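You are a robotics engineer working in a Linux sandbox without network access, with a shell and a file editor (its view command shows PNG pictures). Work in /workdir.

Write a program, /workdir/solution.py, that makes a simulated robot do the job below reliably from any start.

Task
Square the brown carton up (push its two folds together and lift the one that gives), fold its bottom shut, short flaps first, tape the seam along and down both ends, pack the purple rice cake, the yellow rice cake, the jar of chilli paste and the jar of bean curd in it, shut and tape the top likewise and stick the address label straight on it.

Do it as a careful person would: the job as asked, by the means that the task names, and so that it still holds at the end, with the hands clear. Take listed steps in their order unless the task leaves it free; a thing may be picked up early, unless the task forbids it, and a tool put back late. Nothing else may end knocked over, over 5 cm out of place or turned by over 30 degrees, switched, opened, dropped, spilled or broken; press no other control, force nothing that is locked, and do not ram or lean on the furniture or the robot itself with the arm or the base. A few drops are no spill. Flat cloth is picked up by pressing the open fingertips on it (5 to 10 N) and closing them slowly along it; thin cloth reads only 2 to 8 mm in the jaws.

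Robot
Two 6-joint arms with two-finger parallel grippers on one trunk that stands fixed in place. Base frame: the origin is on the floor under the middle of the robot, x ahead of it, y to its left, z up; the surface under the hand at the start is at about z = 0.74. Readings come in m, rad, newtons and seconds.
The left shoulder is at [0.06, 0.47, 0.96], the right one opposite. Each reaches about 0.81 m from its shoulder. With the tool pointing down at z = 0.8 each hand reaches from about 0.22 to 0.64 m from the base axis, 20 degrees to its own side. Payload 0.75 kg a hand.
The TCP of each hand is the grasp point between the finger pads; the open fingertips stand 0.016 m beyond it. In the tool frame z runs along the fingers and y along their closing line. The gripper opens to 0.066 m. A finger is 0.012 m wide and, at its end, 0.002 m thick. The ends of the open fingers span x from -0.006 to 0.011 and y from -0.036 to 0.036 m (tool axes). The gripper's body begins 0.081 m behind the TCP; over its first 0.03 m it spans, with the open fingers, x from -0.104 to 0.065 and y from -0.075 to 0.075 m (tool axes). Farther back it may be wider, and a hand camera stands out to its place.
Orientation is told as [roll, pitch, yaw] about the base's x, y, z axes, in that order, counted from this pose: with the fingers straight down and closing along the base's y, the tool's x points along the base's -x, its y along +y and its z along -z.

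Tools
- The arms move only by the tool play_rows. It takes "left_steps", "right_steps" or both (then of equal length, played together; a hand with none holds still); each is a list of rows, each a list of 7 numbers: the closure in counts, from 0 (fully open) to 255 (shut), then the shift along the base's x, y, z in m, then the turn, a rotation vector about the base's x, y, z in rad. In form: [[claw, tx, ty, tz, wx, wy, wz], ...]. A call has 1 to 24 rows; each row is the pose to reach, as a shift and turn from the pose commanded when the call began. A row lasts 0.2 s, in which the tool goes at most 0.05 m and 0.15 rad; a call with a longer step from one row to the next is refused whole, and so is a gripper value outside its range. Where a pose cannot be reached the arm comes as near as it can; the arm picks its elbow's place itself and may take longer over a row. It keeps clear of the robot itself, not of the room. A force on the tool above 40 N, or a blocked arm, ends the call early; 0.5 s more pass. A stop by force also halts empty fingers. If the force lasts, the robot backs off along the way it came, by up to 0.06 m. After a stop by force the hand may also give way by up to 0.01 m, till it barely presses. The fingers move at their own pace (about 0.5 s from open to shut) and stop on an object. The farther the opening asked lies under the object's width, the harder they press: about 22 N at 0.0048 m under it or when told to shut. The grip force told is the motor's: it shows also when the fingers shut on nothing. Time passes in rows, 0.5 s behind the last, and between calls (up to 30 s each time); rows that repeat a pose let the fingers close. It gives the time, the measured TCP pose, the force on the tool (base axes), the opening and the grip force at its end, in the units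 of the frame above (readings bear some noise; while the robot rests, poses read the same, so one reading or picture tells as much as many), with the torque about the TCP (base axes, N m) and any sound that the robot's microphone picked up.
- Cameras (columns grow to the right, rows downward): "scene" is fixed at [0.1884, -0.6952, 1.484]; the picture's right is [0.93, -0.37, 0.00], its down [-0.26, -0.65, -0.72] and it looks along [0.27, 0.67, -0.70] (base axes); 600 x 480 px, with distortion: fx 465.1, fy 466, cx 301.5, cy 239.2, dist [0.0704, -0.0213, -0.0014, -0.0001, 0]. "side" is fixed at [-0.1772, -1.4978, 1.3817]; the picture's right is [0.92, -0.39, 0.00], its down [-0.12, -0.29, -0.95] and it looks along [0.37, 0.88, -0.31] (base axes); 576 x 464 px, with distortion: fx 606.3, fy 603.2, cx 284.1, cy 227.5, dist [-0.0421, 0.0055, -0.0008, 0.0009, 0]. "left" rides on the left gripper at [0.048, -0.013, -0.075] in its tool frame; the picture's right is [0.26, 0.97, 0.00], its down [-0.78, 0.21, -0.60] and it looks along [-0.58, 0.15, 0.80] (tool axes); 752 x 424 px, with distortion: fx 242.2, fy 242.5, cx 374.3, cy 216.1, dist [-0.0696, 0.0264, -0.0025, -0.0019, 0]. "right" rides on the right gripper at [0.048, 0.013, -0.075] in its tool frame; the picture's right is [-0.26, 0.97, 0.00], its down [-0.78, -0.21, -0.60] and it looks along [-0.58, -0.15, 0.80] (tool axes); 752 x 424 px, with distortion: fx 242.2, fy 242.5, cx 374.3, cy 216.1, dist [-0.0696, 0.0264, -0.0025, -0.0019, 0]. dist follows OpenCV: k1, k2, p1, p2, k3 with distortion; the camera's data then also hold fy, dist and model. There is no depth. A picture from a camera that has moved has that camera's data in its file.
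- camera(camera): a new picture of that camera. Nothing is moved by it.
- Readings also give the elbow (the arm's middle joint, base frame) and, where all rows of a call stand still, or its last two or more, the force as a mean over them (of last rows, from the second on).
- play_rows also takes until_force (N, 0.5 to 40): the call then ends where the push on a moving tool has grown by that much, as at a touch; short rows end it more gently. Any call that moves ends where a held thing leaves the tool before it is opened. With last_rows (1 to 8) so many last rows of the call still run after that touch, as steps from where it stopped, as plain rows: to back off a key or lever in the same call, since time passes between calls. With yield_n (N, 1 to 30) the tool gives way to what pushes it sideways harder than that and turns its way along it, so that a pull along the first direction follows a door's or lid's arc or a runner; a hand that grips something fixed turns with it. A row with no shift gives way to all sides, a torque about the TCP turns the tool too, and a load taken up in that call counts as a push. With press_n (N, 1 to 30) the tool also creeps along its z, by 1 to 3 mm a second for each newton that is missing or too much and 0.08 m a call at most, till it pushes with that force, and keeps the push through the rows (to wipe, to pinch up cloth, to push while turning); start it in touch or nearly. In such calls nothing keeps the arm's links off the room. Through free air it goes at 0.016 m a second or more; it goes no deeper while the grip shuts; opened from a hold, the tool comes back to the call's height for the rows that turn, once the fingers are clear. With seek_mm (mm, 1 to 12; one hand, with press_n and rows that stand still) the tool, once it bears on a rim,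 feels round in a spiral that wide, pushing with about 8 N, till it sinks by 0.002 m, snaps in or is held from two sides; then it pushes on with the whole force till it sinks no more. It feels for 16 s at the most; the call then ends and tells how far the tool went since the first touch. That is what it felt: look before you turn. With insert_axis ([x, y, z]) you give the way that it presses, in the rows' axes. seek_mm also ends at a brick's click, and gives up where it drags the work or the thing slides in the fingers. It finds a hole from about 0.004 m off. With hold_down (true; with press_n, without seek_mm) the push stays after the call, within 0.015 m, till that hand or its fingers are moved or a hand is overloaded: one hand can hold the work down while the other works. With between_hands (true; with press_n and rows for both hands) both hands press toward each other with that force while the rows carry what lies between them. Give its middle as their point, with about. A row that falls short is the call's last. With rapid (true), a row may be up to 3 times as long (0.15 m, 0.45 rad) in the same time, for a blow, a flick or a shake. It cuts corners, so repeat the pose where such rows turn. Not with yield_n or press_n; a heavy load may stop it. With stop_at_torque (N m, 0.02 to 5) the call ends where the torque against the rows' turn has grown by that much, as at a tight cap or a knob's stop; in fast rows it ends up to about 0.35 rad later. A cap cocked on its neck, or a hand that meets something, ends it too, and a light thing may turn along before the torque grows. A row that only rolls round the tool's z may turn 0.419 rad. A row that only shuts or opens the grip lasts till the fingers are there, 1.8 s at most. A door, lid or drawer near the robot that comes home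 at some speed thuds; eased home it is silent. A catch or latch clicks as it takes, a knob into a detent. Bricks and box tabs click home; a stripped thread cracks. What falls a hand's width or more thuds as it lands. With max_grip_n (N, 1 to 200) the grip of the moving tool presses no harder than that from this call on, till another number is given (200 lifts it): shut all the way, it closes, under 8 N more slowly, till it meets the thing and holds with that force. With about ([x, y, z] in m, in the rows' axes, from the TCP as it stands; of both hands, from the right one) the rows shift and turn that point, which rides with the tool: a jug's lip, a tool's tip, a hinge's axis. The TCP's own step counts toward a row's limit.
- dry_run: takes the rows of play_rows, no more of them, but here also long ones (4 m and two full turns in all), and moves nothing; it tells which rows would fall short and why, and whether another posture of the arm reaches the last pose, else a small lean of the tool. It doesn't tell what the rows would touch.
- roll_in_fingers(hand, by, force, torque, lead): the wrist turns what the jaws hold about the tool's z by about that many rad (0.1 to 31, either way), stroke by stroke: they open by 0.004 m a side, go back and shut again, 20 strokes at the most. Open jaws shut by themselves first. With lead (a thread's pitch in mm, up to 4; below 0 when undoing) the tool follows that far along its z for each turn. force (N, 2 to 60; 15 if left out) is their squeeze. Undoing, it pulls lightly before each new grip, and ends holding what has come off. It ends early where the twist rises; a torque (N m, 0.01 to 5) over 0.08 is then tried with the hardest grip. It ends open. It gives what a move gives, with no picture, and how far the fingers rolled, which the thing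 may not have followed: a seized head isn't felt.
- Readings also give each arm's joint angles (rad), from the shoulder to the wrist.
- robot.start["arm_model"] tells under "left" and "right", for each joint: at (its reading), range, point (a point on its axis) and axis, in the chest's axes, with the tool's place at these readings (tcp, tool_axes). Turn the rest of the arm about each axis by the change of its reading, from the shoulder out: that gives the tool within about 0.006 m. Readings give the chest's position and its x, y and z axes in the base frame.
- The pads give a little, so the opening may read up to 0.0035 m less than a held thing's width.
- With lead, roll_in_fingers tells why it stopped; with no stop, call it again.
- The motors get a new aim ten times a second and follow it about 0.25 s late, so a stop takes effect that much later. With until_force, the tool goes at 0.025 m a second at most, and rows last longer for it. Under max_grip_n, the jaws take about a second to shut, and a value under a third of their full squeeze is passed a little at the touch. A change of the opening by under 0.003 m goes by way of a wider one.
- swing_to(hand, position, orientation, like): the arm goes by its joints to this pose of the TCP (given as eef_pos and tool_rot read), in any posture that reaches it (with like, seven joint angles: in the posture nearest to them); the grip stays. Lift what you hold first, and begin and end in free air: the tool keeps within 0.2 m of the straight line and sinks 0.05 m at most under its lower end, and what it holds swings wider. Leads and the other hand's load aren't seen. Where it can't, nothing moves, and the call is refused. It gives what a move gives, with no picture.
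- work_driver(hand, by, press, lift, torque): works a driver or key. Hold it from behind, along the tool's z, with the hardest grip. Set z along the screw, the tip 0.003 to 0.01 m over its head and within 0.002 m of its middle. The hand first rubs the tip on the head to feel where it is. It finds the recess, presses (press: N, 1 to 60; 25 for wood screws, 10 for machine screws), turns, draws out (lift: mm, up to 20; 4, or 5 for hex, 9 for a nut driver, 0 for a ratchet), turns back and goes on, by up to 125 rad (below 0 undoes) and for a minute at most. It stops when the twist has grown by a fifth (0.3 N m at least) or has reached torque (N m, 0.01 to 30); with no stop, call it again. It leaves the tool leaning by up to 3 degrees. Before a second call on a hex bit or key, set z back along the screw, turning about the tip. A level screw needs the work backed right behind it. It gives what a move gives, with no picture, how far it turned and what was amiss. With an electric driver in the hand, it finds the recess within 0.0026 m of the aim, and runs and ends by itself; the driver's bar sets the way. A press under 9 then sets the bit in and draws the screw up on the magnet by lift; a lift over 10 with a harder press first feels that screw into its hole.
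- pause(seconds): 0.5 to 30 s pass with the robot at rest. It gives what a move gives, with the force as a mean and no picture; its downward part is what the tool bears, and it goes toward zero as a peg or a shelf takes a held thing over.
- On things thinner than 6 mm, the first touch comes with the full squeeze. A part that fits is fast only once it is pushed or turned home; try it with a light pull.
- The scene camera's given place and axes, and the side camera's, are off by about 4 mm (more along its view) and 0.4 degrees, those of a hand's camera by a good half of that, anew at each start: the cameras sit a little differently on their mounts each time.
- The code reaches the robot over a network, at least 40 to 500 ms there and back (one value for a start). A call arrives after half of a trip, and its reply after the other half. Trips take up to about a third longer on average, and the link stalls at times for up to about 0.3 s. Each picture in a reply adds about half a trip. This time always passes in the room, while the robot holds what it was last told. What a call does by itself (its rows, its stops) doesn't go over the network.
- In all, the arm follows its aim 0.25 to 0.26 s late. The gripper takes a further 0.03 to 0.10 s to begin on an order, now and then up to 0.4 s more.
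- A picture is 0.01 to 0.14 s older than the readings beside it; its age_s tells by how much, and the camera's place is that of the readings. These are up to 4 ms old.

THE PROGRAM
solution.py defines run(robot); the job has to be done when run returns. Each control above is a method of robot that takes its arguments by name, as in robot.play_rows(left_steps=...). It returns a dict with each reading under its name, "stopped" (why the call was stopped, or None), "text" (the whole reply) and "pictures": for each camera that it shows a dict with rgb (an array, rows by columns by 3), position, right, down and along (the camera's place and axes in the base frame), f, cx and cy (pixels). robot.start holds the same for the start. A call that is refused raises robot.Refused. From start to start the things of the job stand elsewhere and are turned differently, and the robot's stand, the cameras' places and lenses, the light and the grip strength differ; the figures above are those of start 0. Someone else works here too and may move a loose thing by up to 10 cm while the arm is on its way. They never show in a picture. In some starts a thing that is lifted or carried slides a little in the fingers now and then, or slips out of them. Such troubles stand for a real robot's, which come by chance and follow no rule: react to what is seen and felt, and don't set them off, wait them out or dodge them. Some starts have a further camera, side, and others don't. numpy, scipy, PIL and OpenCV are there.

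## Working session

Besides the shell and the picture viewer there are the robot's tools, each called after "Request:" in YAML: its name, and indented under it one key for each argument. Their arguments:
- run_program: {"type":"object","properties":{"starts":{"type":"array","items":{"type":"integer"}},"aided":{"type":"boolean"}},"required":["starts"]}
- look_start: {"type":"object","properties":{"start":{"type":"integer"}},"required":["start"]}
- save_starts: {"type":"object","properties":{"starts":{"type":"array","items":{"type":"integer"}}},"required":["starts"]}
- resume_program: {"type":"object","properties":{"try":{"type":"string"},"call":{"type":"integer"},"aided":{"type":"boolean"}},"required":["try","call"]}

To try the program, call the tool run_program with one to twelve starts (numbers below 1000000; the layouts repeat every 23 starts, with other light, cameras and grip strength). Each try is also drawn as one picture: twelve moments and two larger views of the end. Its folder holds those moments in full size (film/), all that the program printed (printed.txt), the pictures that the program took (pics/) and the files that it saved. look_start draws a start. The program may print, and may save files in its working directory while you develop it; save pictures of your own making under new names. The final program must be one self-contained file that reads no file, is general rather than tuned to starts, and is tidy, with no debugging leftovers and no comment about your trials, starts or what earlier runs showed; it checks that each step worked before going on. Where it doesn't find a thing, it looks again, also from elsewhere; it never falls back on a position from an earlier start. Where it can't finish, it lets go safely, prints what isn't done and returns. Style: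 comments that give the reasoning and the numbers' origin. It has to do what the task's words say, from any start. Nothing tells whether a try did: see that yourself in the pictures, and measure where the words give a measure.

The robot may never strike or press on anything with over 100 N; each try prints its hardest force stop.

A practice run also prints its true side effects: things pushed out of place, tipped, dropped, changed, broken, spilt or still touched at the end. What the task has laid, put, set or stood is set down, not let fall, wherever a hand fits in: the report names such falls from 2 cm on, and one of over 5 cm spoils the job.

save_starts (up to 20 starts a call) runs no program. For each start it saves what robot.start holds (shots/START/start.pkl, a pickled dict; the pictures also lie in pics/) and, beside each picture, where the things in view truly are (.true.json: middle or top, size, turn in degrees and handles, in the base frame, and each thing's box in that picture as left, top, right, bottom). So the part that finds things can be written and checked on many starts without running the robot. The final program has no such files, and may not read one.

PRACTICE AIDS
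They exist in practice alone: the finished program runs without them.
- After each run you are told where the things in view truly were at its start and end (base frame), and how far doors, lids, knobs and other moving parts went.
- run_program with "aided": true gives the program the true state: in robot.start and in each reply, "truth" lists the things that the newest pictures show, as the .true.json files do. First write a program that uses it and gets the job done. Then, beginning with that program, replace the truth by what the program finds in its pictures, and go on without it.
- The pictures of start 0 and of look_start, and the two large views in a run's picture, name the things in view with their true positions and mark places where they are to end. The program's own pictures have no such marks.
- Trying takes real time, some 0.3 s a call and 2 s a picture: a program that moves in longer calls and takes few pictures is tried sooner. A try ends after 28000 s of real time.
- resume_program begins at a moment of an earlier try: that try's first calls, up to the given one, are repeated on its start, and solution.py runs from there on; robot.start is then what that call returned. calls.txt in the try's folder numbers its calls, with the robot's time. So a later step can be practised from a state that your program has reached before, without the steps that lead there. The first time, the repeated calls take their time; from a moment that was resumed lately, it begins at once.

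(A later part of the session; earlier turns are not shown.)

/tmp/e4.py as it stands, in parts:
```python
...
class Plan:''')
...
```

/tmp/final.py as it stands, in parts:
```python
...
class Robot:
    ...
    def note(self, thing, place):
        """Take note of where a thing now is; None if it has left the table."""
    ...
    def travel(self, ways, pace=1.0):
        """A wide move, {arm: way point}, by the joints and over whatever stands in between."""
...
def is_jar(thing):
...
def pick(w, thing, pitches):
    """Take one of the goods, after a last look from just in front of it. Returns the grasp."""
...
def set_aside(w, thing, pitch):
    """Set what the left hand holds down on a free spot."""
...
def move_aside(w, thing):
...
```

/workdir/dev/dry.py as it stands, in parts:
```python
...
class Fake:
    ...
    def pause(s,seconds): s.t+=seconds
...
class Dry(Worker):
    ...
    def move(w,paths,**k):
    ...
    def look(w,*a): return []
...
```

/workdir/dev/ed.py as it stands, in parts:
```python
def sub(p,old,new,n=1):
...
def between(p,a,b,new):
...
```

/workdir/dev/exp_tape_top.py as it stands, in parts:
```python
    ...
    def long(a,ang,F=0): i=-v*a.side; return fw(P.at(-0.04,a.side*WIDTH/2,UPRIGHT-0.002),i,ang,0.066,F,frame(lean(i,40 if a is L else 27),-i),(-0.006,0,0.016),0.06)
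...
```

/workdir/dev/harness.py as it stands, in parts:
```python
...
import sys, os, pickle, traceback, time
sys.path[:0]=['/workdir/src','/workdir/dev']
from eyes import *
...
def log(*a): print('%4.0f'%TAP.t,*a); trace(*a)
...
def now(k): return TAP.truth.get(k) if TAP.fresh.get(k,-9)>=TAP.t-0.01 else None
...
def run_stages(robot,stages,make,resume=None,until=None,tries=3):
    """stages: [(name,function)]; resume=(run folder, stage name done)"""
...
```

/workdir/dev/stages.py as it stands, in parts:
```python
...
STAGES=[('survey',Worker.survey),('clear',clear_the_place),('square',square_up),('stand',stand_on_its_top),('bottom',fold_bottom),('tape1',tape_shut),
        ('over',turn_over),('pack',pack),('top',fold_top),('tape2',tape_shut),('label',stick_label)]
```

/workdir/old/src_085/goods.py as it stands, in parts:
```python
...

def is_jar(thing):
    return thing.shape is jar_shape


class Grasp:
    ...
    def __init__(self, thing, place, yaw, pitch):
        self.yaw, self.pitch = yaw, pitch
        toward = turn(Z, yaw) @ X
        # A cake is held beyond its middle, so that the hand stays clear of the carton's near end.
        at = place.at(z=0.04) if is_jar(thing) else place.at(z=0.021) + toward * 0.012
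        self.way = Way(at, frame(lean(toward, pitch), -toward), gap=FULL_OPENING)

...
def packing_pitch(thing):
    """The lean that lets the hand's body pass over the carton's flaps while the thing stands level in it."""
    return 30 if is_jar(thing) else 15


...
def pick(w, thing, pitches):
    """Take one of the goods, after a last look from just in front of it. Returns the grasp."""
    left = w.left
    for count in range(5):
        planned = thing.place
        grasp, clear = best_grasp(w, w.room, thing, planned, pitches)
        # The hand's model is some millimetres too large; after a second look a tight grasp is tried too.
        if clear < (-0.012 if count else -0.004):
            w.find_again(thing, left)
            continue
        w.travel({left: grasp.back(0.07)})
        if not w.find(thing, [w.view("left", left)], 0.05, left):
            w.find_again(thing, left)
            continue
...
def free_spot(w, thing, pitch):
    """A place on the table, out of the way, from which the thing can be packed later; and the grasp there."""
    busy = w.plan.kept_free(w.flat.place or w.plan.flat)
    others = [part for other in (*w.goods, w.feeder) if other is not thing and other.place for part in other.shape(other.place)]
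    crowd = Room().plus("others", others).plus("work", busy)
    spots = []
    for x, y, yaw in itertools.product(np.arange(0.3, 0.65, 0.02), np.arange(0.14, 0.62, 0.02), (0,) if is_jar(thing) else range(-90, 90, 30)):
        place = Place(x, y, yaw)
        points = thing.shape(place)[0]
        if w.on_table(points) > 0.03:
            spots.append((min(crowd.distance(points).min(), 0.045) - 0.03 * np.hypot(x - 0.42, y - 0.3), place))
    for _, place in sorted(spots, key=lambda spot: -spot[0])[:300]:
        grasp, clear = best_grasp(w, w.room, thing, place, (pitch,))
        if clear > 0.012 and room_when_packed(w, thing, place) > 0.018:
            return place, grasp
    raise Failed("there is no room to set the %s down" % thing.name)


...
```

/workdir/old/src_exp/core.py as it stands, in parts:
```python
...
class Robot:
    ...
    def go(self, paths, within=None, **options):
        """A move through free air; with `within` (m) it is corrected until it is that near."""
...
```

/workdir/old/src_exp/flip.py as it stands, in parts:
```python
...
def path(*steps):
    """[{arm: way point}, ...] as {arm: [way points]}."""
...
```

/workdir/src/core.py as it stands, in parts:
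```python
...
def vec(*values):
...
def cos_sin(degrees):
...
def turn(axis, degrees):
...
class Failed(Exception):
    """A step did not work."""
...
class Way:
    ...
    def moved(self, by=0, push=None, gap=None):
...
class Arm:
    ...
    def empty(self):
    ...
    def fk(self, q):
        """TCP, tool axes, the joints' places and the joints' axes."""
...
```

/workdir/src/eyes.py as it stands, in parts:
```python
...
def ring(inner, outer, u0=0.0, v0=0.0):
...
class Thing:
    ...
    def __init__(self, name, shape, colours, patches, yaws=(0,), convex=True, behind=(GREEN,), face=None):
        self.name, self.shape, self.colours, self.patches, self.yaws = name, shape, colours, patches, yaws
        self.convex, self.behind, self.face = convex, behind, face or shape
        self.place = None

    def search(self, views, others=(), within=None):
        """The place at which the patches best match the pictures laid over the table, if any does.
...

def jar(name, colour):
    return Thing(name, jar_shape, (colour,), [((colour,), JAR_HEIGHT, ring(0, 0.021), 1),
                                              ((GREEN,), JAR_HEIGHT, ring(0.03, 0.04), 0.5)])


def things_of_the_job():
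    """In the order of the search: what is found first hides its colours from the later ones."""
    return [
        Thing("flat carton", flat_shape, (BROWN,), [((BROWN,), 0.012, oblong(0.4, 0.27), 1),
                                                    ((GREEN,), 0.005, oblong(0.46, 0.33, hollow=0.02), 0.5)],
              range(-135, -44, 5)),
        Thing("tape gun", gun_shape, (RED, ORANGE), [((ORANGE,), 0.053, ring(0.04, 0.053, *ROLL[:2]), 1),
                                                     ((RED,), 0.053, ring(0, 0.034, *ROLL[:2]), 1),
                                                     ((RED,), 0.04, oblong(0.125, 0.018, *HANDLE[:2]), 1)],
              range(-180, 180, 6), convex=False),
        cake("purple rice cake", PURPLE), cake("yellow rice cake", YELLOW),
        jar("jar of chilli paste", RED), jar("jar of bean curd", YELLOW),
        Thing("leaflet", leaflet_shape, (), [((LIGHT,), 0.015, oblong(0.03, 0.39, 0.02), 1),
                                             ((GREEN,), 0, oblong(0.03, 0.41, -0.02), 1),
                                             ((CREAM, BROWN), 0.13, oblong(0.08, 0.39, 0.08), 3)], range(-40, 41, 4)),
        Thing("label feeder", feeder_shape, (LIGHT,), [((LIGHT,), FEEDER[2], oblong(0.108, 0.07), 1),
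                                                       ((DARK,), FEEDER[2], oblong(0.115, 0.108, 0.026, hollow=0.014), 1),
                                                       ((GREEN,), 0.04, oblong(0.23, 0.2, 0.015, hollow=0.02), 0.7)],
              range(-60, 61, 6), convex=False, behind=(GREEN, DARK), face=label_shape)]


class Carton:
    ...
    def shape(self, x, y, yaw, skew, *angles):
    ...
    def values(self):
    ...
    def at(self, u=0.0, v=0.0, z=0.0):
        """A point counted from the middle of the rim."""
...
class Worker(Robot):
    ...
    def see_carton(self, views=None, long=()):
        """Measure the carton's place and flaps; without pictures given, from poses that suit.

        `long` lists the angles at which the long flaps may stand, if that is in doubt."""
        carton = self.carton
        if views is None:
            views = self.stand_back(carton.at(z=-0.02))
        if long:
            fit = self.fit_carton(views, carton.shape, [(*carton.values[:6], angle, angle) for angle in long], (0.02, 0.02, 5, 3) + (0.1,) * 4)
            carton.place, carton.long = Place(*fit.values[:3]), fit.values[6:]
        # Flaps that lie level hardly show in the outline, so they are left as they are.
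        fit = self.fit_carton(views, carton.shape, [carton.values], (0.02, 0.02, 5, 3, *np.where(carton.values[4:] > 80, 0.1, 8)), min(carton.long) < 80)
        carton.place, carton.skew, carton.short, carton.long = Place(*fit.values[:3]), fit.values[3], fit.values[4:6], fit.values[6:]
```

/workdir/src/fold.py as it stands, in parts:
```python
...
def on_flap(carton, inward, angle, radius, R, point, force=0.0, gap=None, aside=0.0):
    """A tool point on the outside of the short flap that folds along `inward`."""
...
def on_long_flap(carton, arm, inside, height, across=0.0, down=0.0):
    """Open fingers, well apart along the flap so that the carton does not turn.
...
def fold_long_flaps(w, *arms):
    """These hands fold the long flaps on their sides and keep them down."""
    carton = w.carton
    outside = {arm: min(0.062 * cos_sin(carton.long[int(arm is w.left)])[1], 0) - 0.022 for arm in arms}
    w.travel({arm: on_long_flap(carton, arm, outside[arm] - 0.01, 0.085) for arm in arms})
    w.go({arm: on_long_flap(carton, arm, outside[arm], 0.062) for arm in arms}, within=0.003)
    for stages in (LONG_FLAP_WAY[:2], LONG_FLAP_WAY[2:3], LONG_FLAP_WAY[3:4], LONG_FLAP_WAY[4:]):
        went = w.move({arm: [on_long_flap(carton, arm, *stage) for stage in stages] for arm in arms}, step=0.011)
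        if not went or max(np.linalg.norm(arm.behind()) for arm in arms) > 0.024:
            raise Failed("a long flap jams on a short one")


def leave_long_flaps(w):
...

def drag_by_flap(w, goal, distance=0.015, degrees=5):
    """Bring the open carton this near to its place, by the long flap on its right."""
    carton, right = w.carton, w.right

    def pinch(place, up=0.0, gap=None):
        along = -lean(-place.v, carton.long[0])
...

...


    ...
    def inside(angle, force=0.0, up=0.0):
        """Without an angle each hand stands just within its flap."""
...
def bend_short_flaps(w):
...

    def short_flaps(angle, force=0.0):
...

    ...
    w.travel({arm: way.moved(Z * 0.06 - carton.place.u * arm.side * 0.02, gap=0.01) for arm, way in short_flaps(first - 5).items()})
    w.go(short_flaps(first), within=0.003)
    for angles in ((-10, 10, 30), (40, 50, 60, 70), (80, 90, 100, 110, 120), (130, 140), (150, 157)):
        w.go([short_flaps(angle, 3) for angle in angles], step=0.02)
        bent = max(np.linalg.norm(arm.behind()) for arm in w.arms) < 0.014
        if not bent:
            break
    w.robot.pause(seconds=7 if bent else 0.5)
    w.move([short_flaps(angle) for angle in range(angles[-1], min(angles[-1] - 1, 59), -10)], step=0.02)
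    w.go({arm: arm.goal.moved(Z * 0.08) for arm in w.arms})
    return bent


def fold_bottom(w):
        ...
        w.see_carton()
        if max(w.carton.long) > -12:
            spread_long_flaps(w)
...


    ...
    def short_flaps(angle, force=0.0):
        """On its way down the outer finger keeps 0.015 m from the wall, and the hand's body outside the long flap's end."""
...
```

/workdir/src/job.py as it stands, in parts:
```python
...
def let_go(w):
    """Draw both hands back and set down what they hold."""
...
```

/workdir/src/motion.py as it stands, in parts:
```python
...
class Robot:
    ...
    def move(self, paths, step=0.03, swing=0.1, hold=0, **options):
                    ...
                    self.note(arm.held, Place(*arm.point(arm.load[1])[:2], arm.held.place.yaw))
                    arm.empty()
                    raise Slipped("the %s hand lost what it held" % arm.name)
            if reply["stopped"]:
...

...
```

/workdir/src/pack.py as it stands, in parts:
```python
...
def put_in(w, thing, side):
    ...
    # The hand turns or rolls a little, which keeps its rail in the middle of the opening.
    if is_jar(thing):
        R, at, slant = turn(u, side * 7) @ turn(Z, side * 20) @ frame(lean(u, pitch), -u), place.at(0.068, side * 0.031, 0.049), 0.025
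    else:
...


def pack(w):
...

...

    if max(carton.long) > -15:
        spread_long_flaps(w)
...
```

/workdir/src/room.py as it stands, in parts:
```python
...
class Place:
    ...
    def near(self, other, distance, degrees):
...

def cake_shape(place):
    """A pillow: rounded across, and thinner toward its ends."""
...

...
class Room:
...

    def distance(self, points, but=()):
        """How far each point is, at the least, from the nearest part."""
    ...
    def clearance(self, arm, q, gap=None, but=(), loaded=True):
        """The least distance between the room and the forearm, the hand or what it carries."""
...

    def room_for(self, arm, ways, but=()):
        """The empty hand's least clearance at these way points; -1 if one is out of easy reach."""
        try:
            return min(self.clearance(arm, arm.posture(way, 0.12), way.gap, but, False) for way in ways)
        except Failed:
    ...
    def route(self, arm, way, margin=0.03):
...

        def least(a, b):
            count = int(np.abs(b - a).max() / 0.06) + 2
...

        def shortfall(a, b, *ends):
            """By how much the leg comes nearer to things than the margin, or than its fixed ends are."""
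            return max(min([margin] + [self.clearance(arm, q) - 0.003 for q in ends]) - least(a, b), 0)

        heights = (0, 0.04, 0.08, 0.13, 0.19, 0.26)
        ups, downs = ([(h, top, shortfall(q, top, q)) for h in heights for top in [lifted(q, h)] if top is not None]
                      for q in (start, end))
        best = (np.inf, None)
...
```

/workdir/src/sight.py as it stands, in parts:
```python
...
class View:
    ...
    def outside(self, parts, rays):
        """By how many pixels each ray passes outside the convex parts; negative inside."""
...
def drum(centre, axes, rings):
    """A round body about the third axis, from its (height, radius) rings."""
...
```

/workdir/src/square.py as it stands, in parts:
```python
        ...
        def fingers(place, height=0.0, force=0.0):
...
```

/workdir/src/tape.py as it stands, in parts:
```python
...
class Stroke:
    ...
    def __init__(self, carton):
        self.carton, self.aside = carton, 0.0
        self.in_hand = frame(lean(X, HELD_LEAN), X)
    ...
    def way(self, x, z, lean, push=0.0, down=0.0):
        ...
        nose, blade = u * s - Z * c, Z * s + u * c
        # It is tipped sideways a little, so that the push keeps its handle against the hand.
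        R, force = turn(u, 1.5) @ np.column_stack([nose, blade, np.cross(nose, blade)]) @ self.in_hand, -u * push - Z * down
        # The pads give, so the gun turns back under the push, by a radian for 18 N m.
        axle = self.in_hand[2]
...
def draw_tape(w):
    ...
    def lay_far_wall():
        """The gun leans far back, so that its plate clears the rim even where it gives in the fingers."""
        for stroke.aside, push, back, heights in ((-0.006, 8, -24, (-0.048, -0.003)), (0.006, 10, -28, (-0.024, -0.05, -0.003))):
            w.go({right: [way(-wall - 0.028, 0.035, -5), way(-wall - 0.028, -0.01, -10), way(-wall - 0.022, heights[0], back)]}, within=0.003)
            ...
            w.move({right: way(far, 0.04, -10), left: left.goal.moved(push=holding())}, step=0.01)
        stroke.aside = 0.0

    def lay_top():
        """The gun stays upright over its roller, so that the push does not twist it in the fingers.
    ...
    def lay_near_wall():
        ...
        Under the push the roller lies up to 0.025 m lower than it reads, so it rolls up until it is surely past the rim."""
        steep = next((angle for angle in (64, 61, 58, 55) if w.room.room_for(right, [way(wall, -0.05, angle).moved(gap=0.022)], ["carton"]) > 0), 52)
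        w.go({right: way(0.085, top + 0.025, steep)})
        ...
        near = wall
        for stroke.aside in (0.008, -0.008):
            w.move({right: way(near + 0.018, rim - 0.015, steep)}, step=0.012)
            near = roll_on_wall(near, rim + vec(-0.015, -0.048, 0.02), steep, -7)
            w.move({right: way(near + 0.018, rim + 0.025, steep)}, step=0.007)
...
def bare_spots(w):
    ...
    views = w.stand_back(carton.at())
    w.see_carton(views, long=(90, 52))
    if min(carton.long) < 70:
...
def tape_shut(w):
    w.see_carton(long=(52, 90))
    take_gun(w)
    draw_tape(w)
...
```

View /workdir/pics/t.png

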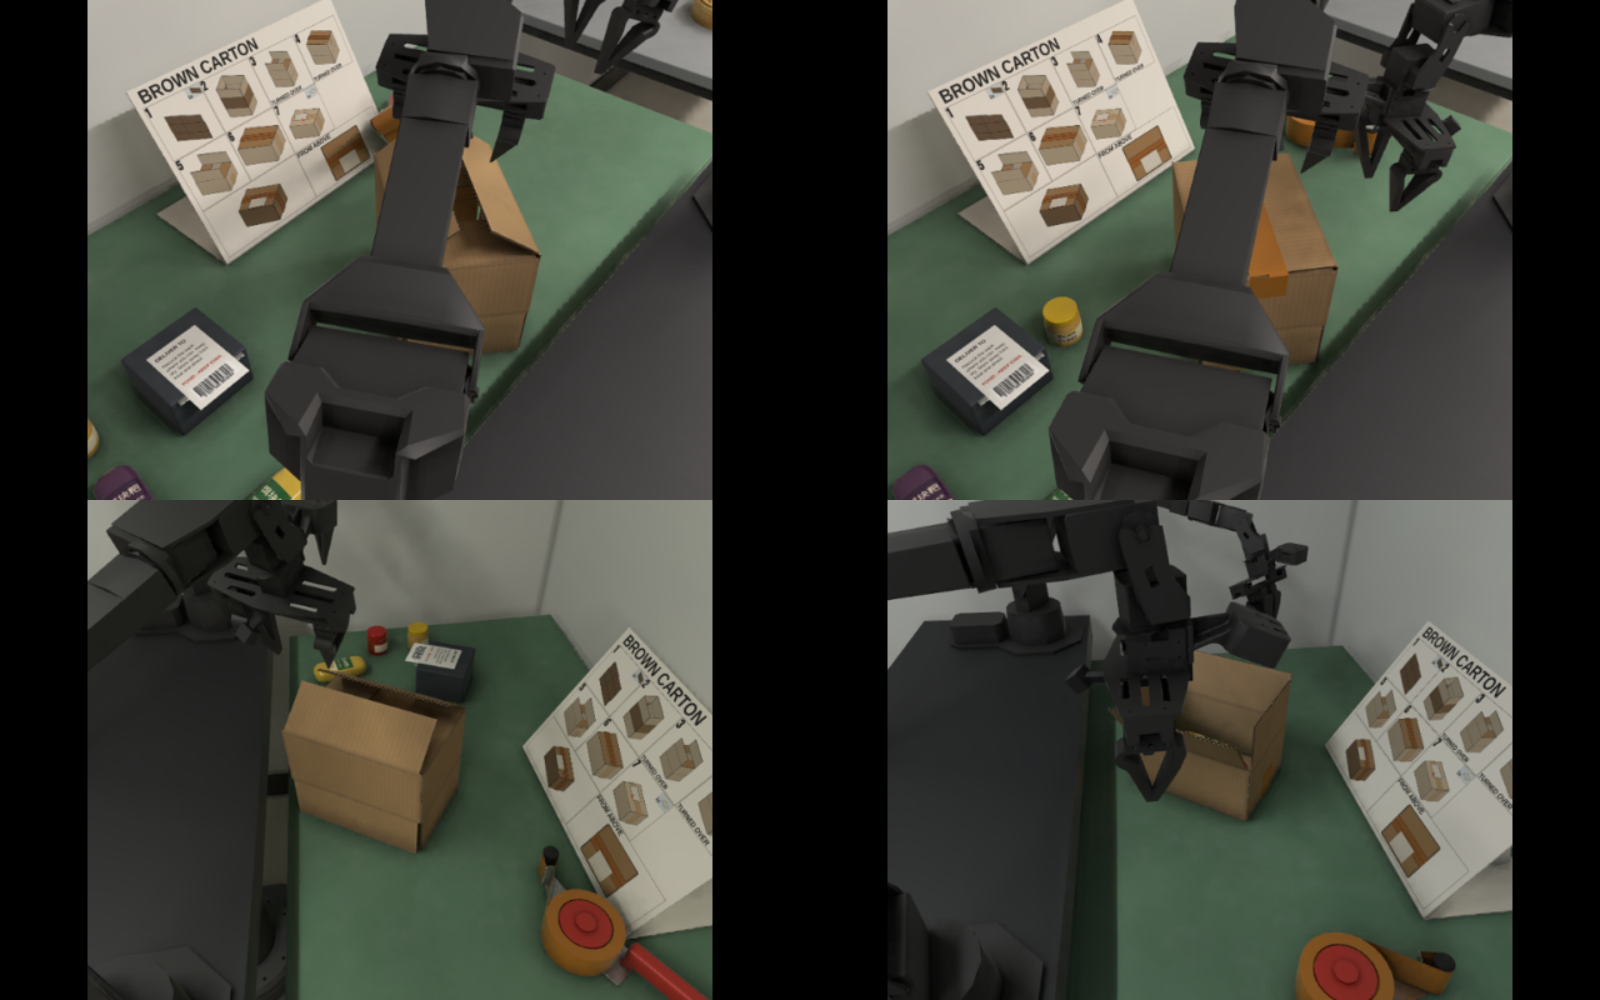

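```bash
cd /workdir; cat > /tmp/e1.py <<'EOF'
import sys; sys.path.insert(0,'/workdir/dev')
from ed import *
# tape: pre-yaw
sub('tape','''        # It is tipped sideways a little, so that the push keeps its handle against the hand.
        R, force = turn(u, 1.5) @ np.column_stack([nose, blade, np.cross(nose, blade)]) @ self.in_hand, -u * push - Z * down
''','''        # It is turned sideways a little, so that each push keeps its handle against the hand; the other way it would pivot between the pads.
        askew = turn(Z, 5 * np.sign(x) * (abs(x) > LENGTH / 2 + 0.005)) @ turn(u, 1.5)
        R, force = askew @ np.column_stack([nose, blade, np.cross(nose, blade)]) @ self.in_hand, -u * push - Z * down
''')
EOF
sed -n 1,40p dev/ed.py; cat dev/stages.py; cat dev/stub.py; sed -n 1,128p dev/harness.py | cut -c1-200
```

```text
def sub(p,old,new,n=1):
    p='/workdir/src/%s.py'%p if '/' not in p else p
    s=open(p).read(); assert old in s,(p,old); open(p,'w').write(s.replace(old,new) if n==0 else s.replace(old,new,n))
def between(p,a,b,new):
    p='/workdir/src/%s.py'%p if '/' not in p else p
    s=open(p).read(); i=s.index(a); j=s.index(b,i) if b else len(s); open(p,'w').write(s[:i]+new+s[j:])
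from harness import *
from job import *
STAGES=[('survey',Worker.survey),('clear',clear_the_place),('square',square_up),('stand',stand_on_its_top),('bottom',fold_bottom),('tape1',tape_shut),
        ('over',turn_over),('pack',pack),('top',fold_top),('tape2',tape_shut),('label',stick_label)]
import sys; sys.path.insert(0,'/workdir/dev')
from watch import *
def run(robot):
    watch()
    run_stages(robot,STAGES,Worker)
"""development harness: logs against the truth, marks for resuming"""
import sys, os, pickle, traceback, time
sys.path[:0]=['/workdir/src','/workdir/dev']
from eyes import *
import eyes, motion
np.set_printoptions(precision=3, suppress=True, linewidth=200)
class Tap:
    """wraps the robot: keeps the time and the truth"""
    def __init__(s,robot):
        s._r=robot; s.start=robot.start; s.t=robot.start.get('time',0); s.truth={}; s.fresh={}; s.take(robot.start); s.Refused=getattr(robot,'Refused',Exception); s.calls=0
    def take(s,r):
        for t in r.get('truth') or []: k=t['name'].replace('brown carton ',''); s.truth[k]=t; s.fresh[k]=s.t
    def __getattr__(s,name):
        def call(**k):
            r=getattr(s._r,name)(**k); s.t=r.get('time',s.t); s.take(r); s.calls+=1
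            if r.get('stopped'): log('!',caller(),r['stopped'][:200])
            for l in r['text'].split('\n'):
                if 'as far as' in l: trace('!',caller(),l[:120])
            return r
        return call
TAP=None
def mm(e): return ','.join('%d'%round(x*1e3) for x in e)
def trace(*a):
    with open('trace.txt','a') as f: print('%4.0f'%TAP.t,*a,file=f)
def log(*a): print('%4.0f'%TAP.t,*a); trace(*a)
def caller():
    f=[f for f in traceback.extract_stack() if '/src/' in f.filename and 'motion' not in f.filename and f.name[0]!='<'][-1]; return '%s:%d'%(f.name,f.lineno)
def now(k): return TAP.truth.get(k) if TAP.fresh.get(k,-9)>=TAP.t-0.01 else None
def true_place(name):
    if name=='flat carton':
        t=now('brown carton')
        if not t: return None
        return np.r_[(vec(*t['centre'])+turn(Z,t['yaw'])@X*0.085)[:2],t['yaw']]
    t=now({'tape gun':'red tape gun','label feeder':'address label'}.get(name,name))
    return t and np.r_[t['centre'][:2],t['yaw']+(0 if 'gun' in name else 90)]
def angles(): return ' '.join('%s=%.0f'%(''.join(w[0] for w in k.split()),v['now']) for k,v in sorted(TAP.truth.items()) if 'now' in v and now(k))
def state(w,tag='',to=log,arms=None): to(tag,' | '.join('%s p%s e%s F%s w%.0f'%(a.name[0],','.join('%.1f'%x for x in a.point(a.goal.point)*1e3),mm(-a.behind()),mm(a.force/1e3),a.width*1e3) for a in ar
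def save_picture(name,ims,c=3):
    import vis; vis.sheet(ims,c,1,name)
def install():
    find=Worker.find
    def logged_find(w,thing,views,within=None,trusted=None):
        f=find(w,thing,views,within,trusted); t=true_place(thing.name)
        if not f: log('find',thing.name,'NOT FOUND',t)
        else:
            p=thing.place.values
            (log if t is not None and np.linalg.norm(p[:2]-t[:2])>(0.012 if within else 0.035) else trace)('find',thing.name,p.round(2),'' if t is None else 'err %s,%.0f'%(mm(p[:2]-t[:2]),0 if 'jar' i
        return f
    Worker.find=logged_find
    fc=Worker.fit_carton
    def logged_fit(w,views,shape,guess,spread,trusted=False):
        try: f=fc(w,views,shape,guess,spread,trusted)
        except Failed: log('carton fit FAILED',guess[0],now('brown carton'),angles()); raise
        t=now('brown carton'); e=''
        if t:
            P=Place(*f.values[:3]); l=P.local(vec(*t['centre'])); e='true u%d v%d yaw%.0f tilt%d'%(l[0]*1e3,(l[1]-np.sign(l[1])*0.085*(t['tilt']>45))*1e3,wrap(t['yaw']-P.yaw,180),t['tilt'])
        (log if f.agreement<0.66 else trace)('carton',f.values[:2],f.values[2:].round(),'%d/%.2f'%(f.support,f.agreement),e,angles()); return f
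    Worker.fit_carton=logged_fit
    move=Robot.move
    def logged_move(w,paths,**k):
        try: return move(w,paths,**k)
        finally: state(w,'#%d %s'%(TAP.calls,caller()),trace,list(listed(paths)))
    Robot.move=logged_move
    init=Failed.__init__
    def logged_init(e,*a):
        init(e,*a)
        if 'cannot reach' not in a[0]: log('(%s) %s'%(caller(),a[0]))
    Failed.__init__=logged_init
    route=Room.route
    def logged_route(room,arm,way,*a,**k):
        r=route(room,arm,way,*a,**k)
        if room.miss>0.012: log('route of',arm.name,'short by %.0f mm'%(room.miss*1e3),'in',[f.name for f in traceback.extract_stack()[-6:-2] if f.name not in('<dictcomp>','travel')][-2:])
        return r
    Room.route=logged_route
VERBOSE=[True]
def run_stages(robot,stages,make,resume=None,until=None,tries=3):
    """stages: [(name,function)]; resume=(run folder, stage name done)"""
    global TAP
    install(); marks={}
    if resume:
        marks=pickle.load(open('/workdir/%s/marks.pkl'%resume[0],'rb')); t,blob=marks[resume[1]]; w=loads(blob)
        TAP=w.robot=Tap(robot); TAP.t,TAP.calls=t; names=[n for n,_ in stages]; stages=stages[names.index(resume[1])+1:]
    else:
        TAP=Tap(robot); w=make(TAP)
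    for name,stage in stages:
        import job
        for k in range(tries):
            try: stage(w); break
            except Exception as e:
                log('FAILED in',name,'' if isinstance(e,Failed) and 'cannot reach' not in str(e) else repr(e),*['%s:%d'%(os.path.basename(f.filename)[:-3],f.lineno) for f in traceback.extract_tb(e.__t
                w.look(*w.arms); trace(angles())
                if k==tries-1 or not isinstance(e,Failed): return w
                job.let_go(w)
        if name in('tape1','tape2','label','pack'): w.look(*w.arms)
        trace('done',name); print('%s@%d'%(name,TAP.calls),end=' '); marks[name]=((TAP.t,TAP.calls),dumps(w)); pickle.dump(marks,open('marks.pkl','wb'))
        if name==until: break
    return w
def dumps(w):
    d=dict(w.__dict__); d.pop('robot'); d['things']={k:t.place for k,t in w.things.items()}
    for k in ('flat','gun','feeder','goods','leaflet'): d.pop(k)
    return pickle.dumps(d)
def slim(v): return dict(rgb=v.rgb,position=v.position,axes=v.axes,lens=v.lens,dist=v.dist,pivot=v.pivot,mount=getattr(v.mount,'name','scene'),cast=(chroma(v.rgb)[0]-v.shade)[0,0])
def fat(d,arms={}):
    arm=None if d['mount']=='scene' else arms.setdefault(d['mount'],Arm.__new__(Arm))
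    if arm: arm.p=d['pivot']; arm.name=d['mount']
    v=View(dict(rgb=d['rgb'],position=d['position'],right=d['axes'][0],down=d['axes'][1],along=d['axes'][2],f=d['lens'][0,0],fy=d['lens'][1,1],cx=d['lens'][0,2],cy=d['lens'][1,2],dist=d['dist']),d['ca
def dump(name,obj): pickle.dump(obj,open('%s_%d.pkl'%(name,TAP.calls),'wb'))
def loads(blob):
    d=pickle.loads(blob); w=Worker.__new__(Worker); places=d.pop('things'); w.__dict__.update(d)
    w.things={t.name:t for t in things_of_the_job()}
    for k,p in places.items(): w.things[k].place=p
    w.flat,w.gun,*_,w.leaflet,w.feeder=w.things.values(); w.goods=[t for n,t in w.things.items() if 'cake' in n or 'jar' in n]
    return w
def true_gun(w):
    """the gun's true origin and axes from the truth, near to the hand's reading"""
    g=now('red tape gun')
    if not g: return None
    c=vec(*g['centre']); h=vec(*g['handles'][0])-c; G0=w.right.R@frame(lean(X,54),X).T
    def pose(x): return rot(x[:3])@G0@rot(Y*x[3])
    def f(x):
        G=pose(x)
        return np.r_[(G@vec(-0.093,-0.0175,0)-h)/0.0006,(np.degrees(np.arccos(G[2,2]))-g['tilt'])/0.4,wrap(heading(G[:,0])-g['yaw'])*np.hypot(*G[:2,0])/0.4,x[:3]/0.06,x[3]/0.5]
    return c,pose(least_squares(f,np.zeros(4)).x)
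def true_carton(w):
    t=now('brown carton'); P=w.carton.place
    if not t: return None
    l=P.local(vec(*t['centre'])); Q=Place(*t['centre'][:2],P.yaw+wrap(t['yaw']-P.yaw,180))
    return Q.moved(v=-np.sign(l[1])*0.085)
```

```bash
cd /workdir; cat > /tmp/e1.py <<'EOF'
import sys; sys.path.insert(0,'/workdir/dev')
from ed import *
# tape: pre-yaw
sub('tape','self.carton, self.aside = carton, 0.0','self.carton, self.aside, self.yaw = carton, 0.0, 0.0')
sub('tape','''        # It is tipped sideways a little, so that the push keeps its handle against the hand.
        R, force = turn(u, 1.5) @ np.column_stack([nose, blade, np.cross(nose, blade)]) @ self.in_hand, -u * push - Z * down
''','''        # It stands a little askew, so that each push keeps its handle against the hand; the other way it would pivot between the pads.
        R = turn(Z, self.yaw) @ turn(u, 1.5) @ np.column_stack([nose, blade, np.cross(nose, blade)]) @ self.in_hand
        force = -u * push - Z * down
''')
sub('tape','''        for stroke.aside, push, back, heights in''','''        stroke.yaw = -5
        for stroke.aside, push, back, heights in''')
sub('tape','''        stroke.aside = 0.0

    def lay_top''','''        stroke.aside = stroke.yaw = 0.0

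    def lay_top''')
sub('tape','''        steep = next(''','''        stroke.yaw = 5
        steep = next(''')
sub('tape','rim + vec(-0.015, -0.048, 0.02)','rim + vec(-0.015, -0.048, 0.024)')
sub('tape','for stroke.aside in (0.008, -0.008):','for stroke.aside in (0.005, -0.008):')
sub('tape','''    w.see_carton(views, long=(90, 52))''','''    w.see_carton(views, long=((90, 90), (52, 52)))''')
sub('tape','''    w.see_carton(long=(52, 90))
''','''    check_long_flaps(w)
''')
sub('eyes','''`long` lists the angles at which''','''`long` lists pairs of angles at which''')
sub('eyes','''[(*carton.values[:6], angle, angle) for angle in long]''','''[(*carton.values[:6], *angles) for angles in long]''')
# fold
sub('fold','''    outside = {arm: min(0.062 * cos_sin(carton.long[int(arm is w.left)])[1], 0) - 0.022 for arm in arms}
    w.travel({arm: on_long_flap(carton, arm, outside[arm] - 0.01, 0.085) for arm in arms})
    w.go({arm: on_long_flap(carton, arm, outside[arm], 0.062) for arm in arms}, within=0.003)
''','''    height, inside = ({arm: 0.062 * cos_sin(min(carton.long[int(arm is w.left)], 0))[k] for arm in arms} for k in (0, 1))
    w.travel({arm: on_long_flap(carton, arm, inside[arm] - 0.032, 0.085) for arm in arms})
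    w.go({arm: on_long_flap(carton, arm, inside[arm] - 0.022, height[arm]) for arm in arms}, within=0.003)
''')
sub('fold','''def drag_by_flap(''','''def check_long_flaps(w):
    """The light carton can slide away from a flap that is pushed. That one is then folded again, with the other held down."""
    carton = w.carton
    for _ in range(3):
        w.see_carton(long=((52, 52), (90, 90), (52, 0), (0, 52)))
        if min(carton.long) > 35:
            return
        for arm in w.arms if carton.long[0] < carton.long[1] else w.arms[::-1]:
            fold_long_flaps(w, arm)
        leave_long_flaps(w)
    raise Failed("a long flap stays up")


def drag_by_flap(''')
sub('fold','''    w.go(short_flaps(first), within=0.003)
    for angles in ((-10''','''    w.go(short_flaps(first), within=0.003)
    if np.ptp(carton.short) > 15:
        # The carton would slide away from the straighter flap; so that one is bent first, with the other's crease backed.
        arm = w.arms[np.argmax(carton.short)]
        ready = short_flaps(first)[arm]
        backing = on_flap(carton, carton.place.u * arm.side, 0, 0, ready.R, ready.point, 2)
        w.move([{**short_flaps(angle, 3), arm: backing} for angle in (first, 10, 30, 50, 70)], step=0.015, hold=3)
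        w.go([{**short_flaps(angle), arm: ready} for angle in (30, first)])
    for angles in ((-10''')
sub('fold','if max(w.carton.long) > -12:','if max(w.carton.long) > -7:')
sub('pack','if max(carton.long) > -15:','if max(carton.long) > -7:')
# routes
between('room','    def distance(self','    def room_for','''    def distances(self, points, but=()):
        """For each thing, how far each point is from it at the least."""
        return np.array([np.min([(points @ faces[:, :3].T + faces[:, 3]).max(axis=1) for faces in parts], axis=0)
                         for name, parts in self.faces.items() if name not in but])

    def clearances(self, arm, q, gap=None, but=(), loaded=True):
        """For each thing and the table, its least distance from the forearm, the hand or what it carries."""
        p, R, places, _ = arm.fk(q)
        finger = FINGER_BALLS + vec(0, (arm.gap if gap is None else gap) / 2, 0, 0)
        balls = np.vstack([HAND_BALLS, finger, finger * vec(1, -1, 1, 1), arm.carried[:None if loaded else 0]])
        points = np.vstack([p + balls[:, :3] @ R.T, np.linspace(places[3], places[2], 6)[1:]])
        distances = np.vstack([self.distances(points, but), points[:, 2] - TABLE + 0.02])
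        return (distances - np.append(balls[:, 3], [0.032] * 5)).min(axis=1)

''')
sub('room','way.gap, but, False) for way in ways)','way.gap, but, False).min() for way in ways)')
sub('room','return min(self.clearance(arm, arm.posture','return min(self.clearances(arm, arm.posture')
between('room','        def least(a, b):','        heights = ','''        def shortfall(a, b, *ends):
            """By how much the leg comes nearer to any thing than the margin, or than its fixed ends are to that thing."""
            least = np.min([self.clearances(arm, q) for q in np.linspace(a, b, int(np.abs(b - a).max() / 0.06) + 2)], axis=0)
            wanted = np.min([0 * least + margin] + [self.clearances(arm, q) - 0.003 for q in ends], axis=0)
            return max((wanted - least).max(), 0)

''')
sub('goods','crowd.distance(points)','crowd.distances(points)')
EOF
python3 /tmp/e1.py; grep -n "\.clearance(\|\.distance(" src/*.py dev/dry.py; cat src/sight.py
```

```text
dev/dry.py:38:                    d=(r.distance(p+balls[:,:3]@R.T)-balls[:,3]).min(); key=(fr[-1],a.name[0],name.split()[-1] if 'rice' not in name else name[:6]); w.worst[key]=min(w.worst.get(key,1),d)
from core import *

# ---------------------------------------------------------------- pictures

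DARK, LIGHT, GREEN, BROWN, CREAM, ORANGE, YELLOW, RED, PURPLE, PRINT = range(10)
# Typical (log red/green, log blue/green) of each surface once the greys are balanced.
SHADES = [(LIGHT, 0, 0), (LIGHT, 0.08, 0.08), (GREEN, -0.23, -0.17), (BROWN, 0.2, -0.25), (BROWN, 0.23, -0.42),
          (CREAM, 0.04, -0.21), (ORANGE, 0.42, -0.55), (ORANGE, 0.39, -0.85), (YELLOW, 0.14, -0.78),
          (YELLOW, 0.19, -1.2), (RED, 0.75, -0.08), (RED, 1.1, -0.2), (PURPLE, 0.33, 0.33), (PRINT, -0.55, -0.45)]


def chroma(rgb):
    light = np.log(cv2.GaussianBlur(rgb.astype(np.float32), (0, 0), 0.8) + 4)
    return light[..., [0, 2]] - light[..., [1]], light[..., 1]


def colour_cast(rgb):
    """The chroma of the picture's greys: walls, the robot and its fingers."""
    shade, light = chroma(rgb)
    shade, cast = shade[light > 3.6], np.zeros(2)
    for radius in (0.2, 0.12, 0.08):
        cast = np.median(shade[np.linalg.norm(shade - cast, axis=1) < radius], axis=0)
    return cast


def grow(mask, pixels):
    """The mask widened, or with a negative count narrowed, by so many pixels."""
    disc = cv2.getStructuringElement(cv2.MORPH_ELLIPSE, (2 * abs(pixels) + 1,) * 2)
    return (cv2.dilate if pixels > 0 else cv2.erode)(mask.astype(np.uint8), disc) > 0


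def blobs(mask, least):
    """The mask's connected pieces of at least so many pixels, the largest first."""
    count, labels, stats, _ = cv2.connectedComponentsWithStats(mask.astype(np.uint8))
    return [labels == k for k in 1 + np.argsort(-stats[1:, 4]) if stats[k, 4] >= least]


class View:
    """A picture with its camera and the colour class of each pixel."""

    def __init__(self, picture, cast, arm=None):
        self.rgb, self.mount = picture["rgb"], arm or "scene"
        self.position = vec(*picture["position"])
        self.axes = np.array([picture["right"], picture["down"], picture["along"]], float)
        self.lens = vec([picture["f"], 0, picture["cx"]], [0, picture.get("fy", picture["f"]), picture["cy"]], [0, 0, 1])
        self.dist = vec(*picture.get("dist", (0,) * 5))
        self.f = picture["f"]
        self.pivot = arm.p if arm else self.position
        shade, self.light = chroma(self.rgb)
        self.shade = shade - cast.astype(np.float32)
        gaps = [(self.shade[..., 0] - a) ** 2 + (self.shade[..., 1] - b) ** 2 for _, a, b in SHADES]
        self.colour = np.array([name for name, _, _ in SHADES])[np.argmin(gaps, axis=0)]
        self.colour[(self.light < 3.1) & (self.colour != RED) | (self.light < 4.5) & (self.colour == LIGHT)] = DARK

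    def shows(self, *colours):
        return np.isin(self.colour, colours)

    def rays(self, pixels):
        flat = cv2.undistortPoints(np.array(pixels, float).reshape(-1, 1, 2), self.lens, self.dist)[:, 0]
        rays = np.column_stack([flat, np.ones(len(flat))]) @ self.axes
        return rays / np.linalg.norm(rays, axis=1, keepdims=True)

    def on_level(self, pixels, z):
        rays = self.rays(pixels)
        return self.position + rays * ((z - self.position[2]) / np.minimum(rays[:, 2], -1e-3))[:, None]

    def project(self, points):
        """The pixels of the points; those behind the camera or far to its side land outside the picture."""
        local = (np.reshape(points, (-1, 3)) - self.position) @ self.axes.T
        x, y = (local[:, :2] / np.maximum(local[:, 2:], 1e-6)).T
        r2 = np.minimum(x * x + y * y, 4.0)
        k1, k2, p1, p2, _ = self.dist
        scale = 1 + k1 * r2 + k2 * r2 * r2
        flat = np.column_stack([x * scale + 2 * p1 * x * y + p2 * (r2 + 2 * x * x),
                                y * scale + 2 * p2 * x * y + p1 * (r2 + 2 * y * y)])
        return np.where(r2[:, None] < 4.0, flat * np.diag(self.lens)[:2] + self.lens[:2, 2], -1e4)

    def sample(self, image, points, outside=0):
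        """The image's values at the points."""
        x, y = np.round(self.project(points)).astype(int).T
        inside = (x >= 0) & (y >= 0) & (x < image.shape[1]) & (y < image.shape[0])
        values = np.full((len(x), *image.shape[2:]), outside, image.dtype)
        values[inside] = image[y[inside], x[inside]]
        return values.reshape(np.shape(points)[:-1] + image.shape[2:])

    def corrected(self, error):
        """The same picture with its camera turned about the pivot and shifted."""
        view, R = copy.copy(self), rot(error[:3])
        view.position, view.axes = self.pivot + error[3:] + R @ (self.position - self.pivot), self.axes @ R.T
        return view

    def outside(self, parts, rays):
        """By how many pixels each ray passes outside the convex parts; negative inside."""
        distance = np.full(len(rays), np.inf)
        for points in parts:
            faces = ConvexHull(np.vstack([points - self.position, np.zeros(3)])).equations
            sides = faces[np.abs(faces[:, 3]) < 1e-9, :3]
            if len(sides):
                distance = np.minimum(distance, (rays @ sides.T).max(axis=1))
        return np.minimum(distance, 1) * self.f

    def silhouette(self, parts, margin=0):
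        """The pixels that the parts cover, widened by a margin in pixels."""
        height, width = self.colour.shape
        grid = np.stack(np.meshgrid(np.arange(1.5, width, 4), np.arange(1.5, height, 4)), axis=-1)
        distance = self.outside(parts, self.rays(grid)).reshape(grid.shape[:2])
        return cv2.resize(distance, None, fx=4, fy=4)[:height, :width] < margin

    def outline(self, mask, behind=(GREEN,), count=240):
        """Pixels along the mask's border, which of them border on what can only lie behind the thing,
        and the choice of a model's parts that they outline."""
        to_mask, to_ground = (cv2.distanceTransform((~region).astype(np.uint8), cv2.DIST_L2, 5)
                              for region in (mask, grow(grow(self.shows(*behind) & ~mask, -1), 1)))
        # Blur leaves a fringe of mixed colour; the true edge runs along its middle.
        fringe = to_mask + to_ground < 6.5
        contours, _ = cv2.findContours((mask | fringe & (to_mask < to_ground)).astype(np.uint8),
                                       cv2.RETR_EXTERNAL, cv2.CHAIN_APPROX_NONE)
        pixels = np.vstack([contour[:, 0] for contour in contours] + [np.zeros((0, 2), int)])
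        pixels = pixels[::len(pixels) // count + 1]
        return self, pixels, to_ground[pixels[:, 1], pixels[:, 0]] < 3.5, list

    def cut_edges(self, within, count=80):
        """The same for the ends of a carton's flaps. They show the corrugation, which has contrast in all directions."""
        rows, columns = np.gradient(self.light)
        a, b, c = (cv2.GaussianBlur(product, (0, 0), 1.6) for product in (rows * rows, columns * columns, rows * columns))
        contrast = np.sqrt(np.maximum((a + b) / 2 - np.hypot((a - b) / 2, c), 0))
        least = max(0.018, 3 * np.median(contrast[within]))
        pixels = np.argwhere(within & (contrast > least) & (contrast > 0.8 * cv2.dilate(contrast, np.ones((5, 5)))))[:, ::-1]
        pixels = pixels[::max(len(pixels) // count + 1, 4)]
        return self, pixels, np.ones(len(pixels), bool), lambda parts: [flap[1::2] for flap in parts[1:]]


class Fit:
    """A model laid over its outlines in one or more pictures.

    shape(*values) gives the model as convex point sets. The values begin at `guess` and are expected
    within `spread` of it. Each camera's pose error is an unknown too, within what the task states;
    the result is told as the `trusted` arm's readings would tell it."""

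    def __init__(self, shape, guess, spread, outlines, trusted=None):
        outlines = [outline for outline in outlines if len(outline[1]) > 8]
        mounts = list(dict.fromkeys(view.mount for view, *_ in outlines))
        scales = np.reshape([[0.05] * 3 + [0.0005 if mount is trusted else 0.006] * 2 + [0.004] if isinstance(mount, Arm)
                             else [0.005] * 6 for mount in mounts], (-1, 6))
        rays = [view.rays(pixels) for view, pixels, *_ in outlines]
        owner = [mounts.index(view.mount) for view, *_ in outlines]
        sure = np.concatenate([outline[2] for outline in outlines] + [np.zeros(0, bool)])
        guess, spread, size = vec(*guess), vec(*spread), len(guess)
        own = np.repeat(owner, [len(ray) for ray in rays])[:, None] == np.arange(len(mounts))

        def misses(x, nudge=0):
            """How far outside the model each border pixel lies; as such it is half a pixel inside."""
            parts, errors = shape(*(guess + x[:size] * spread)), (x[size:].reshape(-1, 6) + nudge) * scales
            return np.concatenate([view.corrected(errors[k]).outside(choice(parts), ray @ rot(errors[k, :3]).T) + 0.6
                                   for (view, _, _, choice), ray, k in zip(outlines, rays, owner)] + [np.zeros(0)])

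        # Gauss-Newton steps in units of the spreads, with ever less weight on pixels that lie far off.
        x, unknowns = np.zeros(size + scales.size), np.eye(size + scales.size)
        gap = misses(x)
        for tolerance in (16, 12, 8, 6, 4, 3, 2, 1.5, 1.5, 1.5) if outlines else ():
            by_value = np.array([misses(x + 0.01 * nudge) - gap for nudge in unknowns[:size]]).T
            by_error = np.array([misses(x, 0.01 * nudge) - gap for nudge in np.eye(6)]).T
            slopes = np.hstack([by_value, (own[:, :, None] * by_error[:, None]).reshape(len(gap), -1)]) / 0.01
            # A border on what may hide the thing only has to lie within it.
            weights = 0.36 * (sure | (gap > 0)) / (tolerance ** 2 + gap ** 2)
            x = x - np.linalg.solve(slopes.T * weights @ slopes + unknowns, slopes.T * weights @ gap + x)
            gap = misses(x)
        self.values = guess + x[:size] * spread
        self.parts = shape(*self.values)
        self.errors = dict(zip(mounts, x[size:].reshape(-1, 6) * scales))
        self.agreeing = sure & (np.abs(gap) < 2.5)
        self.support = int(self.agreeing.sum())
        self.agreement = self.support / max((sure | (gap > 2.5)).sum(), 1)

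    def corrected(self, view):
        return view.corrected(self.errors.get(view.mount, np.zeros(6)))


# ---------------------------------------------------------------- shapes

def box(centre, axes, size):
    signs = np.array(list(itertools.product((-0.5, 0.5), repeat=3)))
    return centre + (signs * size) @ np.transpose(axes)


def drum(centre, axes, rings):
    """A round body about the third axis, from its (height, radius) rings."""
    c, s = cos_sin(np.arange(0, 360, 15))
    return centre + np.vstack([np.column_stack([c * r, s * r, 0 * c + h]) for h, r in rings]) @ np.transpose(axes)
```

```bash
cd /workdir; sed -i 's/r.distance(p+balls\[:,:3\]@R.T)/r.distances(p+balls[:,:3]@R.T)/' dev/dry.py; cat > /tmp/e2.py <<'EOF'
import sys; sys.path.insert(0,'/workdir/dev')
from ed import *
sub('room','''def cake_shape(place):''','''def lying_jar_shape(place):
    """A jar on its side, with its axis along u."""
    return [drum(place.at(z=JAR_RADIUS), np.roll(place.axes, -1, axis=1), [(end * JAR_HEIGHT / 2, JAR_RADIUS - 0.001) for end in (-1, 1)])]


def cake_shape(place):''')
between('eyes','def jar(name, colour):','def things_of_the_job','''class Jar(Thing):
    """It stands, unless it has fallen from the fingers."""

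    def __init__(self, name, colour):
        super().__init__(name, jar_shape, (colour,), [((colour,), JAR_HEIGHT, ring(0, 0.021), 1),
                                                      ((GREEN,), JAR_HEIGHT, ring(0.03, 0.04), 0.5)])

    def fit(self, views, place, others=(), trusted=None):
        fits = []
        for self.face, yaw in [(jar_shape, 0)] + [(lying_jar_shape, yaw) for yaw in range(0, 180, 45) if self.fell]:
            fit = super().fit(views, place.moved(yaw=yaw), others, trusted)
            fits.append((fit.agreement + 0.04 * (self.face is jar_shape), self.face, fit))
        _, self.face, fit = max(fits, key=lambda entry: entry[0])
        self.shape = self.face
        return fit


''')
sub('eyes','jar("jar of chilli paste", RED), jar("jar of bean curd", YELLOW)','Jar("jar of chilli paste", RED), Jar("jar of bean curd", YELLOW)')
sub('eyes','''        self.place = None

    def search''','''        self.place, self.fell = None, False

    def search''')
sub('motion','''                    arm.empty()
                    raise Slipped''','''                    arm.held.fell = True
                    arm.empty()
                    raise Slipped''')
sub('goods','''def is_jar(thing):
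    return thing.shape is jar_shape
''','''def is_round(thing):
    return thing.shape is jar_shape


def grasp_height(thing):
    return {jar_shape: 0.04, lying_jar_shape: JAR_RADIUS, cake_shape: 0.021}[thing.shape]
''')
sub('goods','at = place.at(z=0.04) if is_jar(thing) else place.at(z=0.021) + toward * 0.012','at = place.at(z=grasp_height(thing)) + toward * 0.012 * (thing.shape is cake_shape)')
sub('goods','return 30 if is_jar(thing) else 15','return 30 if isinstance(thing, Jar) else 15')
sub('goods','is_jar(thing)','is_round(thing)',0)
sub('goods','''        planned = thing.place
        grasp, clear''','''        planned, shape = thing.place, thing.shape
        grasp, clear''')
sub('goods','if not thing.place.near(planned, 0.025, 180 if is_round(thing) else 15):','if thing.shape is not shape or not thing.place.near(planned, 0.025, 180 if is_round(thing) else 15):')
sub('pack','if is_jar(thing):','if isinstance(thing, Jar):')
sub('pack','place.at(0.068, side * 0.031, 0.049)','place.at(0.068, side * 0.031, grasp_height(thing) + 0.009)')
EOF
python3 /tmp/e2.py; grep -n is_jar src/*.py dev/dry.py dev/harness.py
cat > solution.py <<'EOF'
import sys; sys.path.insert(0,'/workdir/dev')
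from watch import *
import harness
def drop(w):
    w.plan=Plan(w); left=w.left
    for jar in w.goods[2:]:
      try:
        move_aside(w,jar)
        for k in range(2):
            g=pick(w,jar,(30,))
            P=jar.place
            w.go({left:Way(g.way.p+Z*0.12,turn(g.way.R[:,1],-25 if k else 20)@g.way.R)})
            try: w.move({left:left.goal.moved(gap=0.066)},hold=3)
            except Slipped: pass
            jar.fell=True; left.empty(); w.note(jar,P); w.robot.pause(seconds=2)
            w.look(left); t=now(jar.name); log('dropped',t)
            if t and t['tilt']>45: break
        move_aside(w,jar); w.look(left); log('after',jar.shape.__name__,jar.place.values,now(jar.name))
        pick(w,jar,(30,)); set_aside(w,jar,30); w.look(left); log('after2',jar.shape.__name__,jar.place.values,now(jar.name))
      except Failed as e: log('FAILED',e); let_go(w)
def run(robot):
    run_stages(robot,[STAGES[0],('drop',drop)],Worker,tries=1)
EOF
```

```text
(no output)
```

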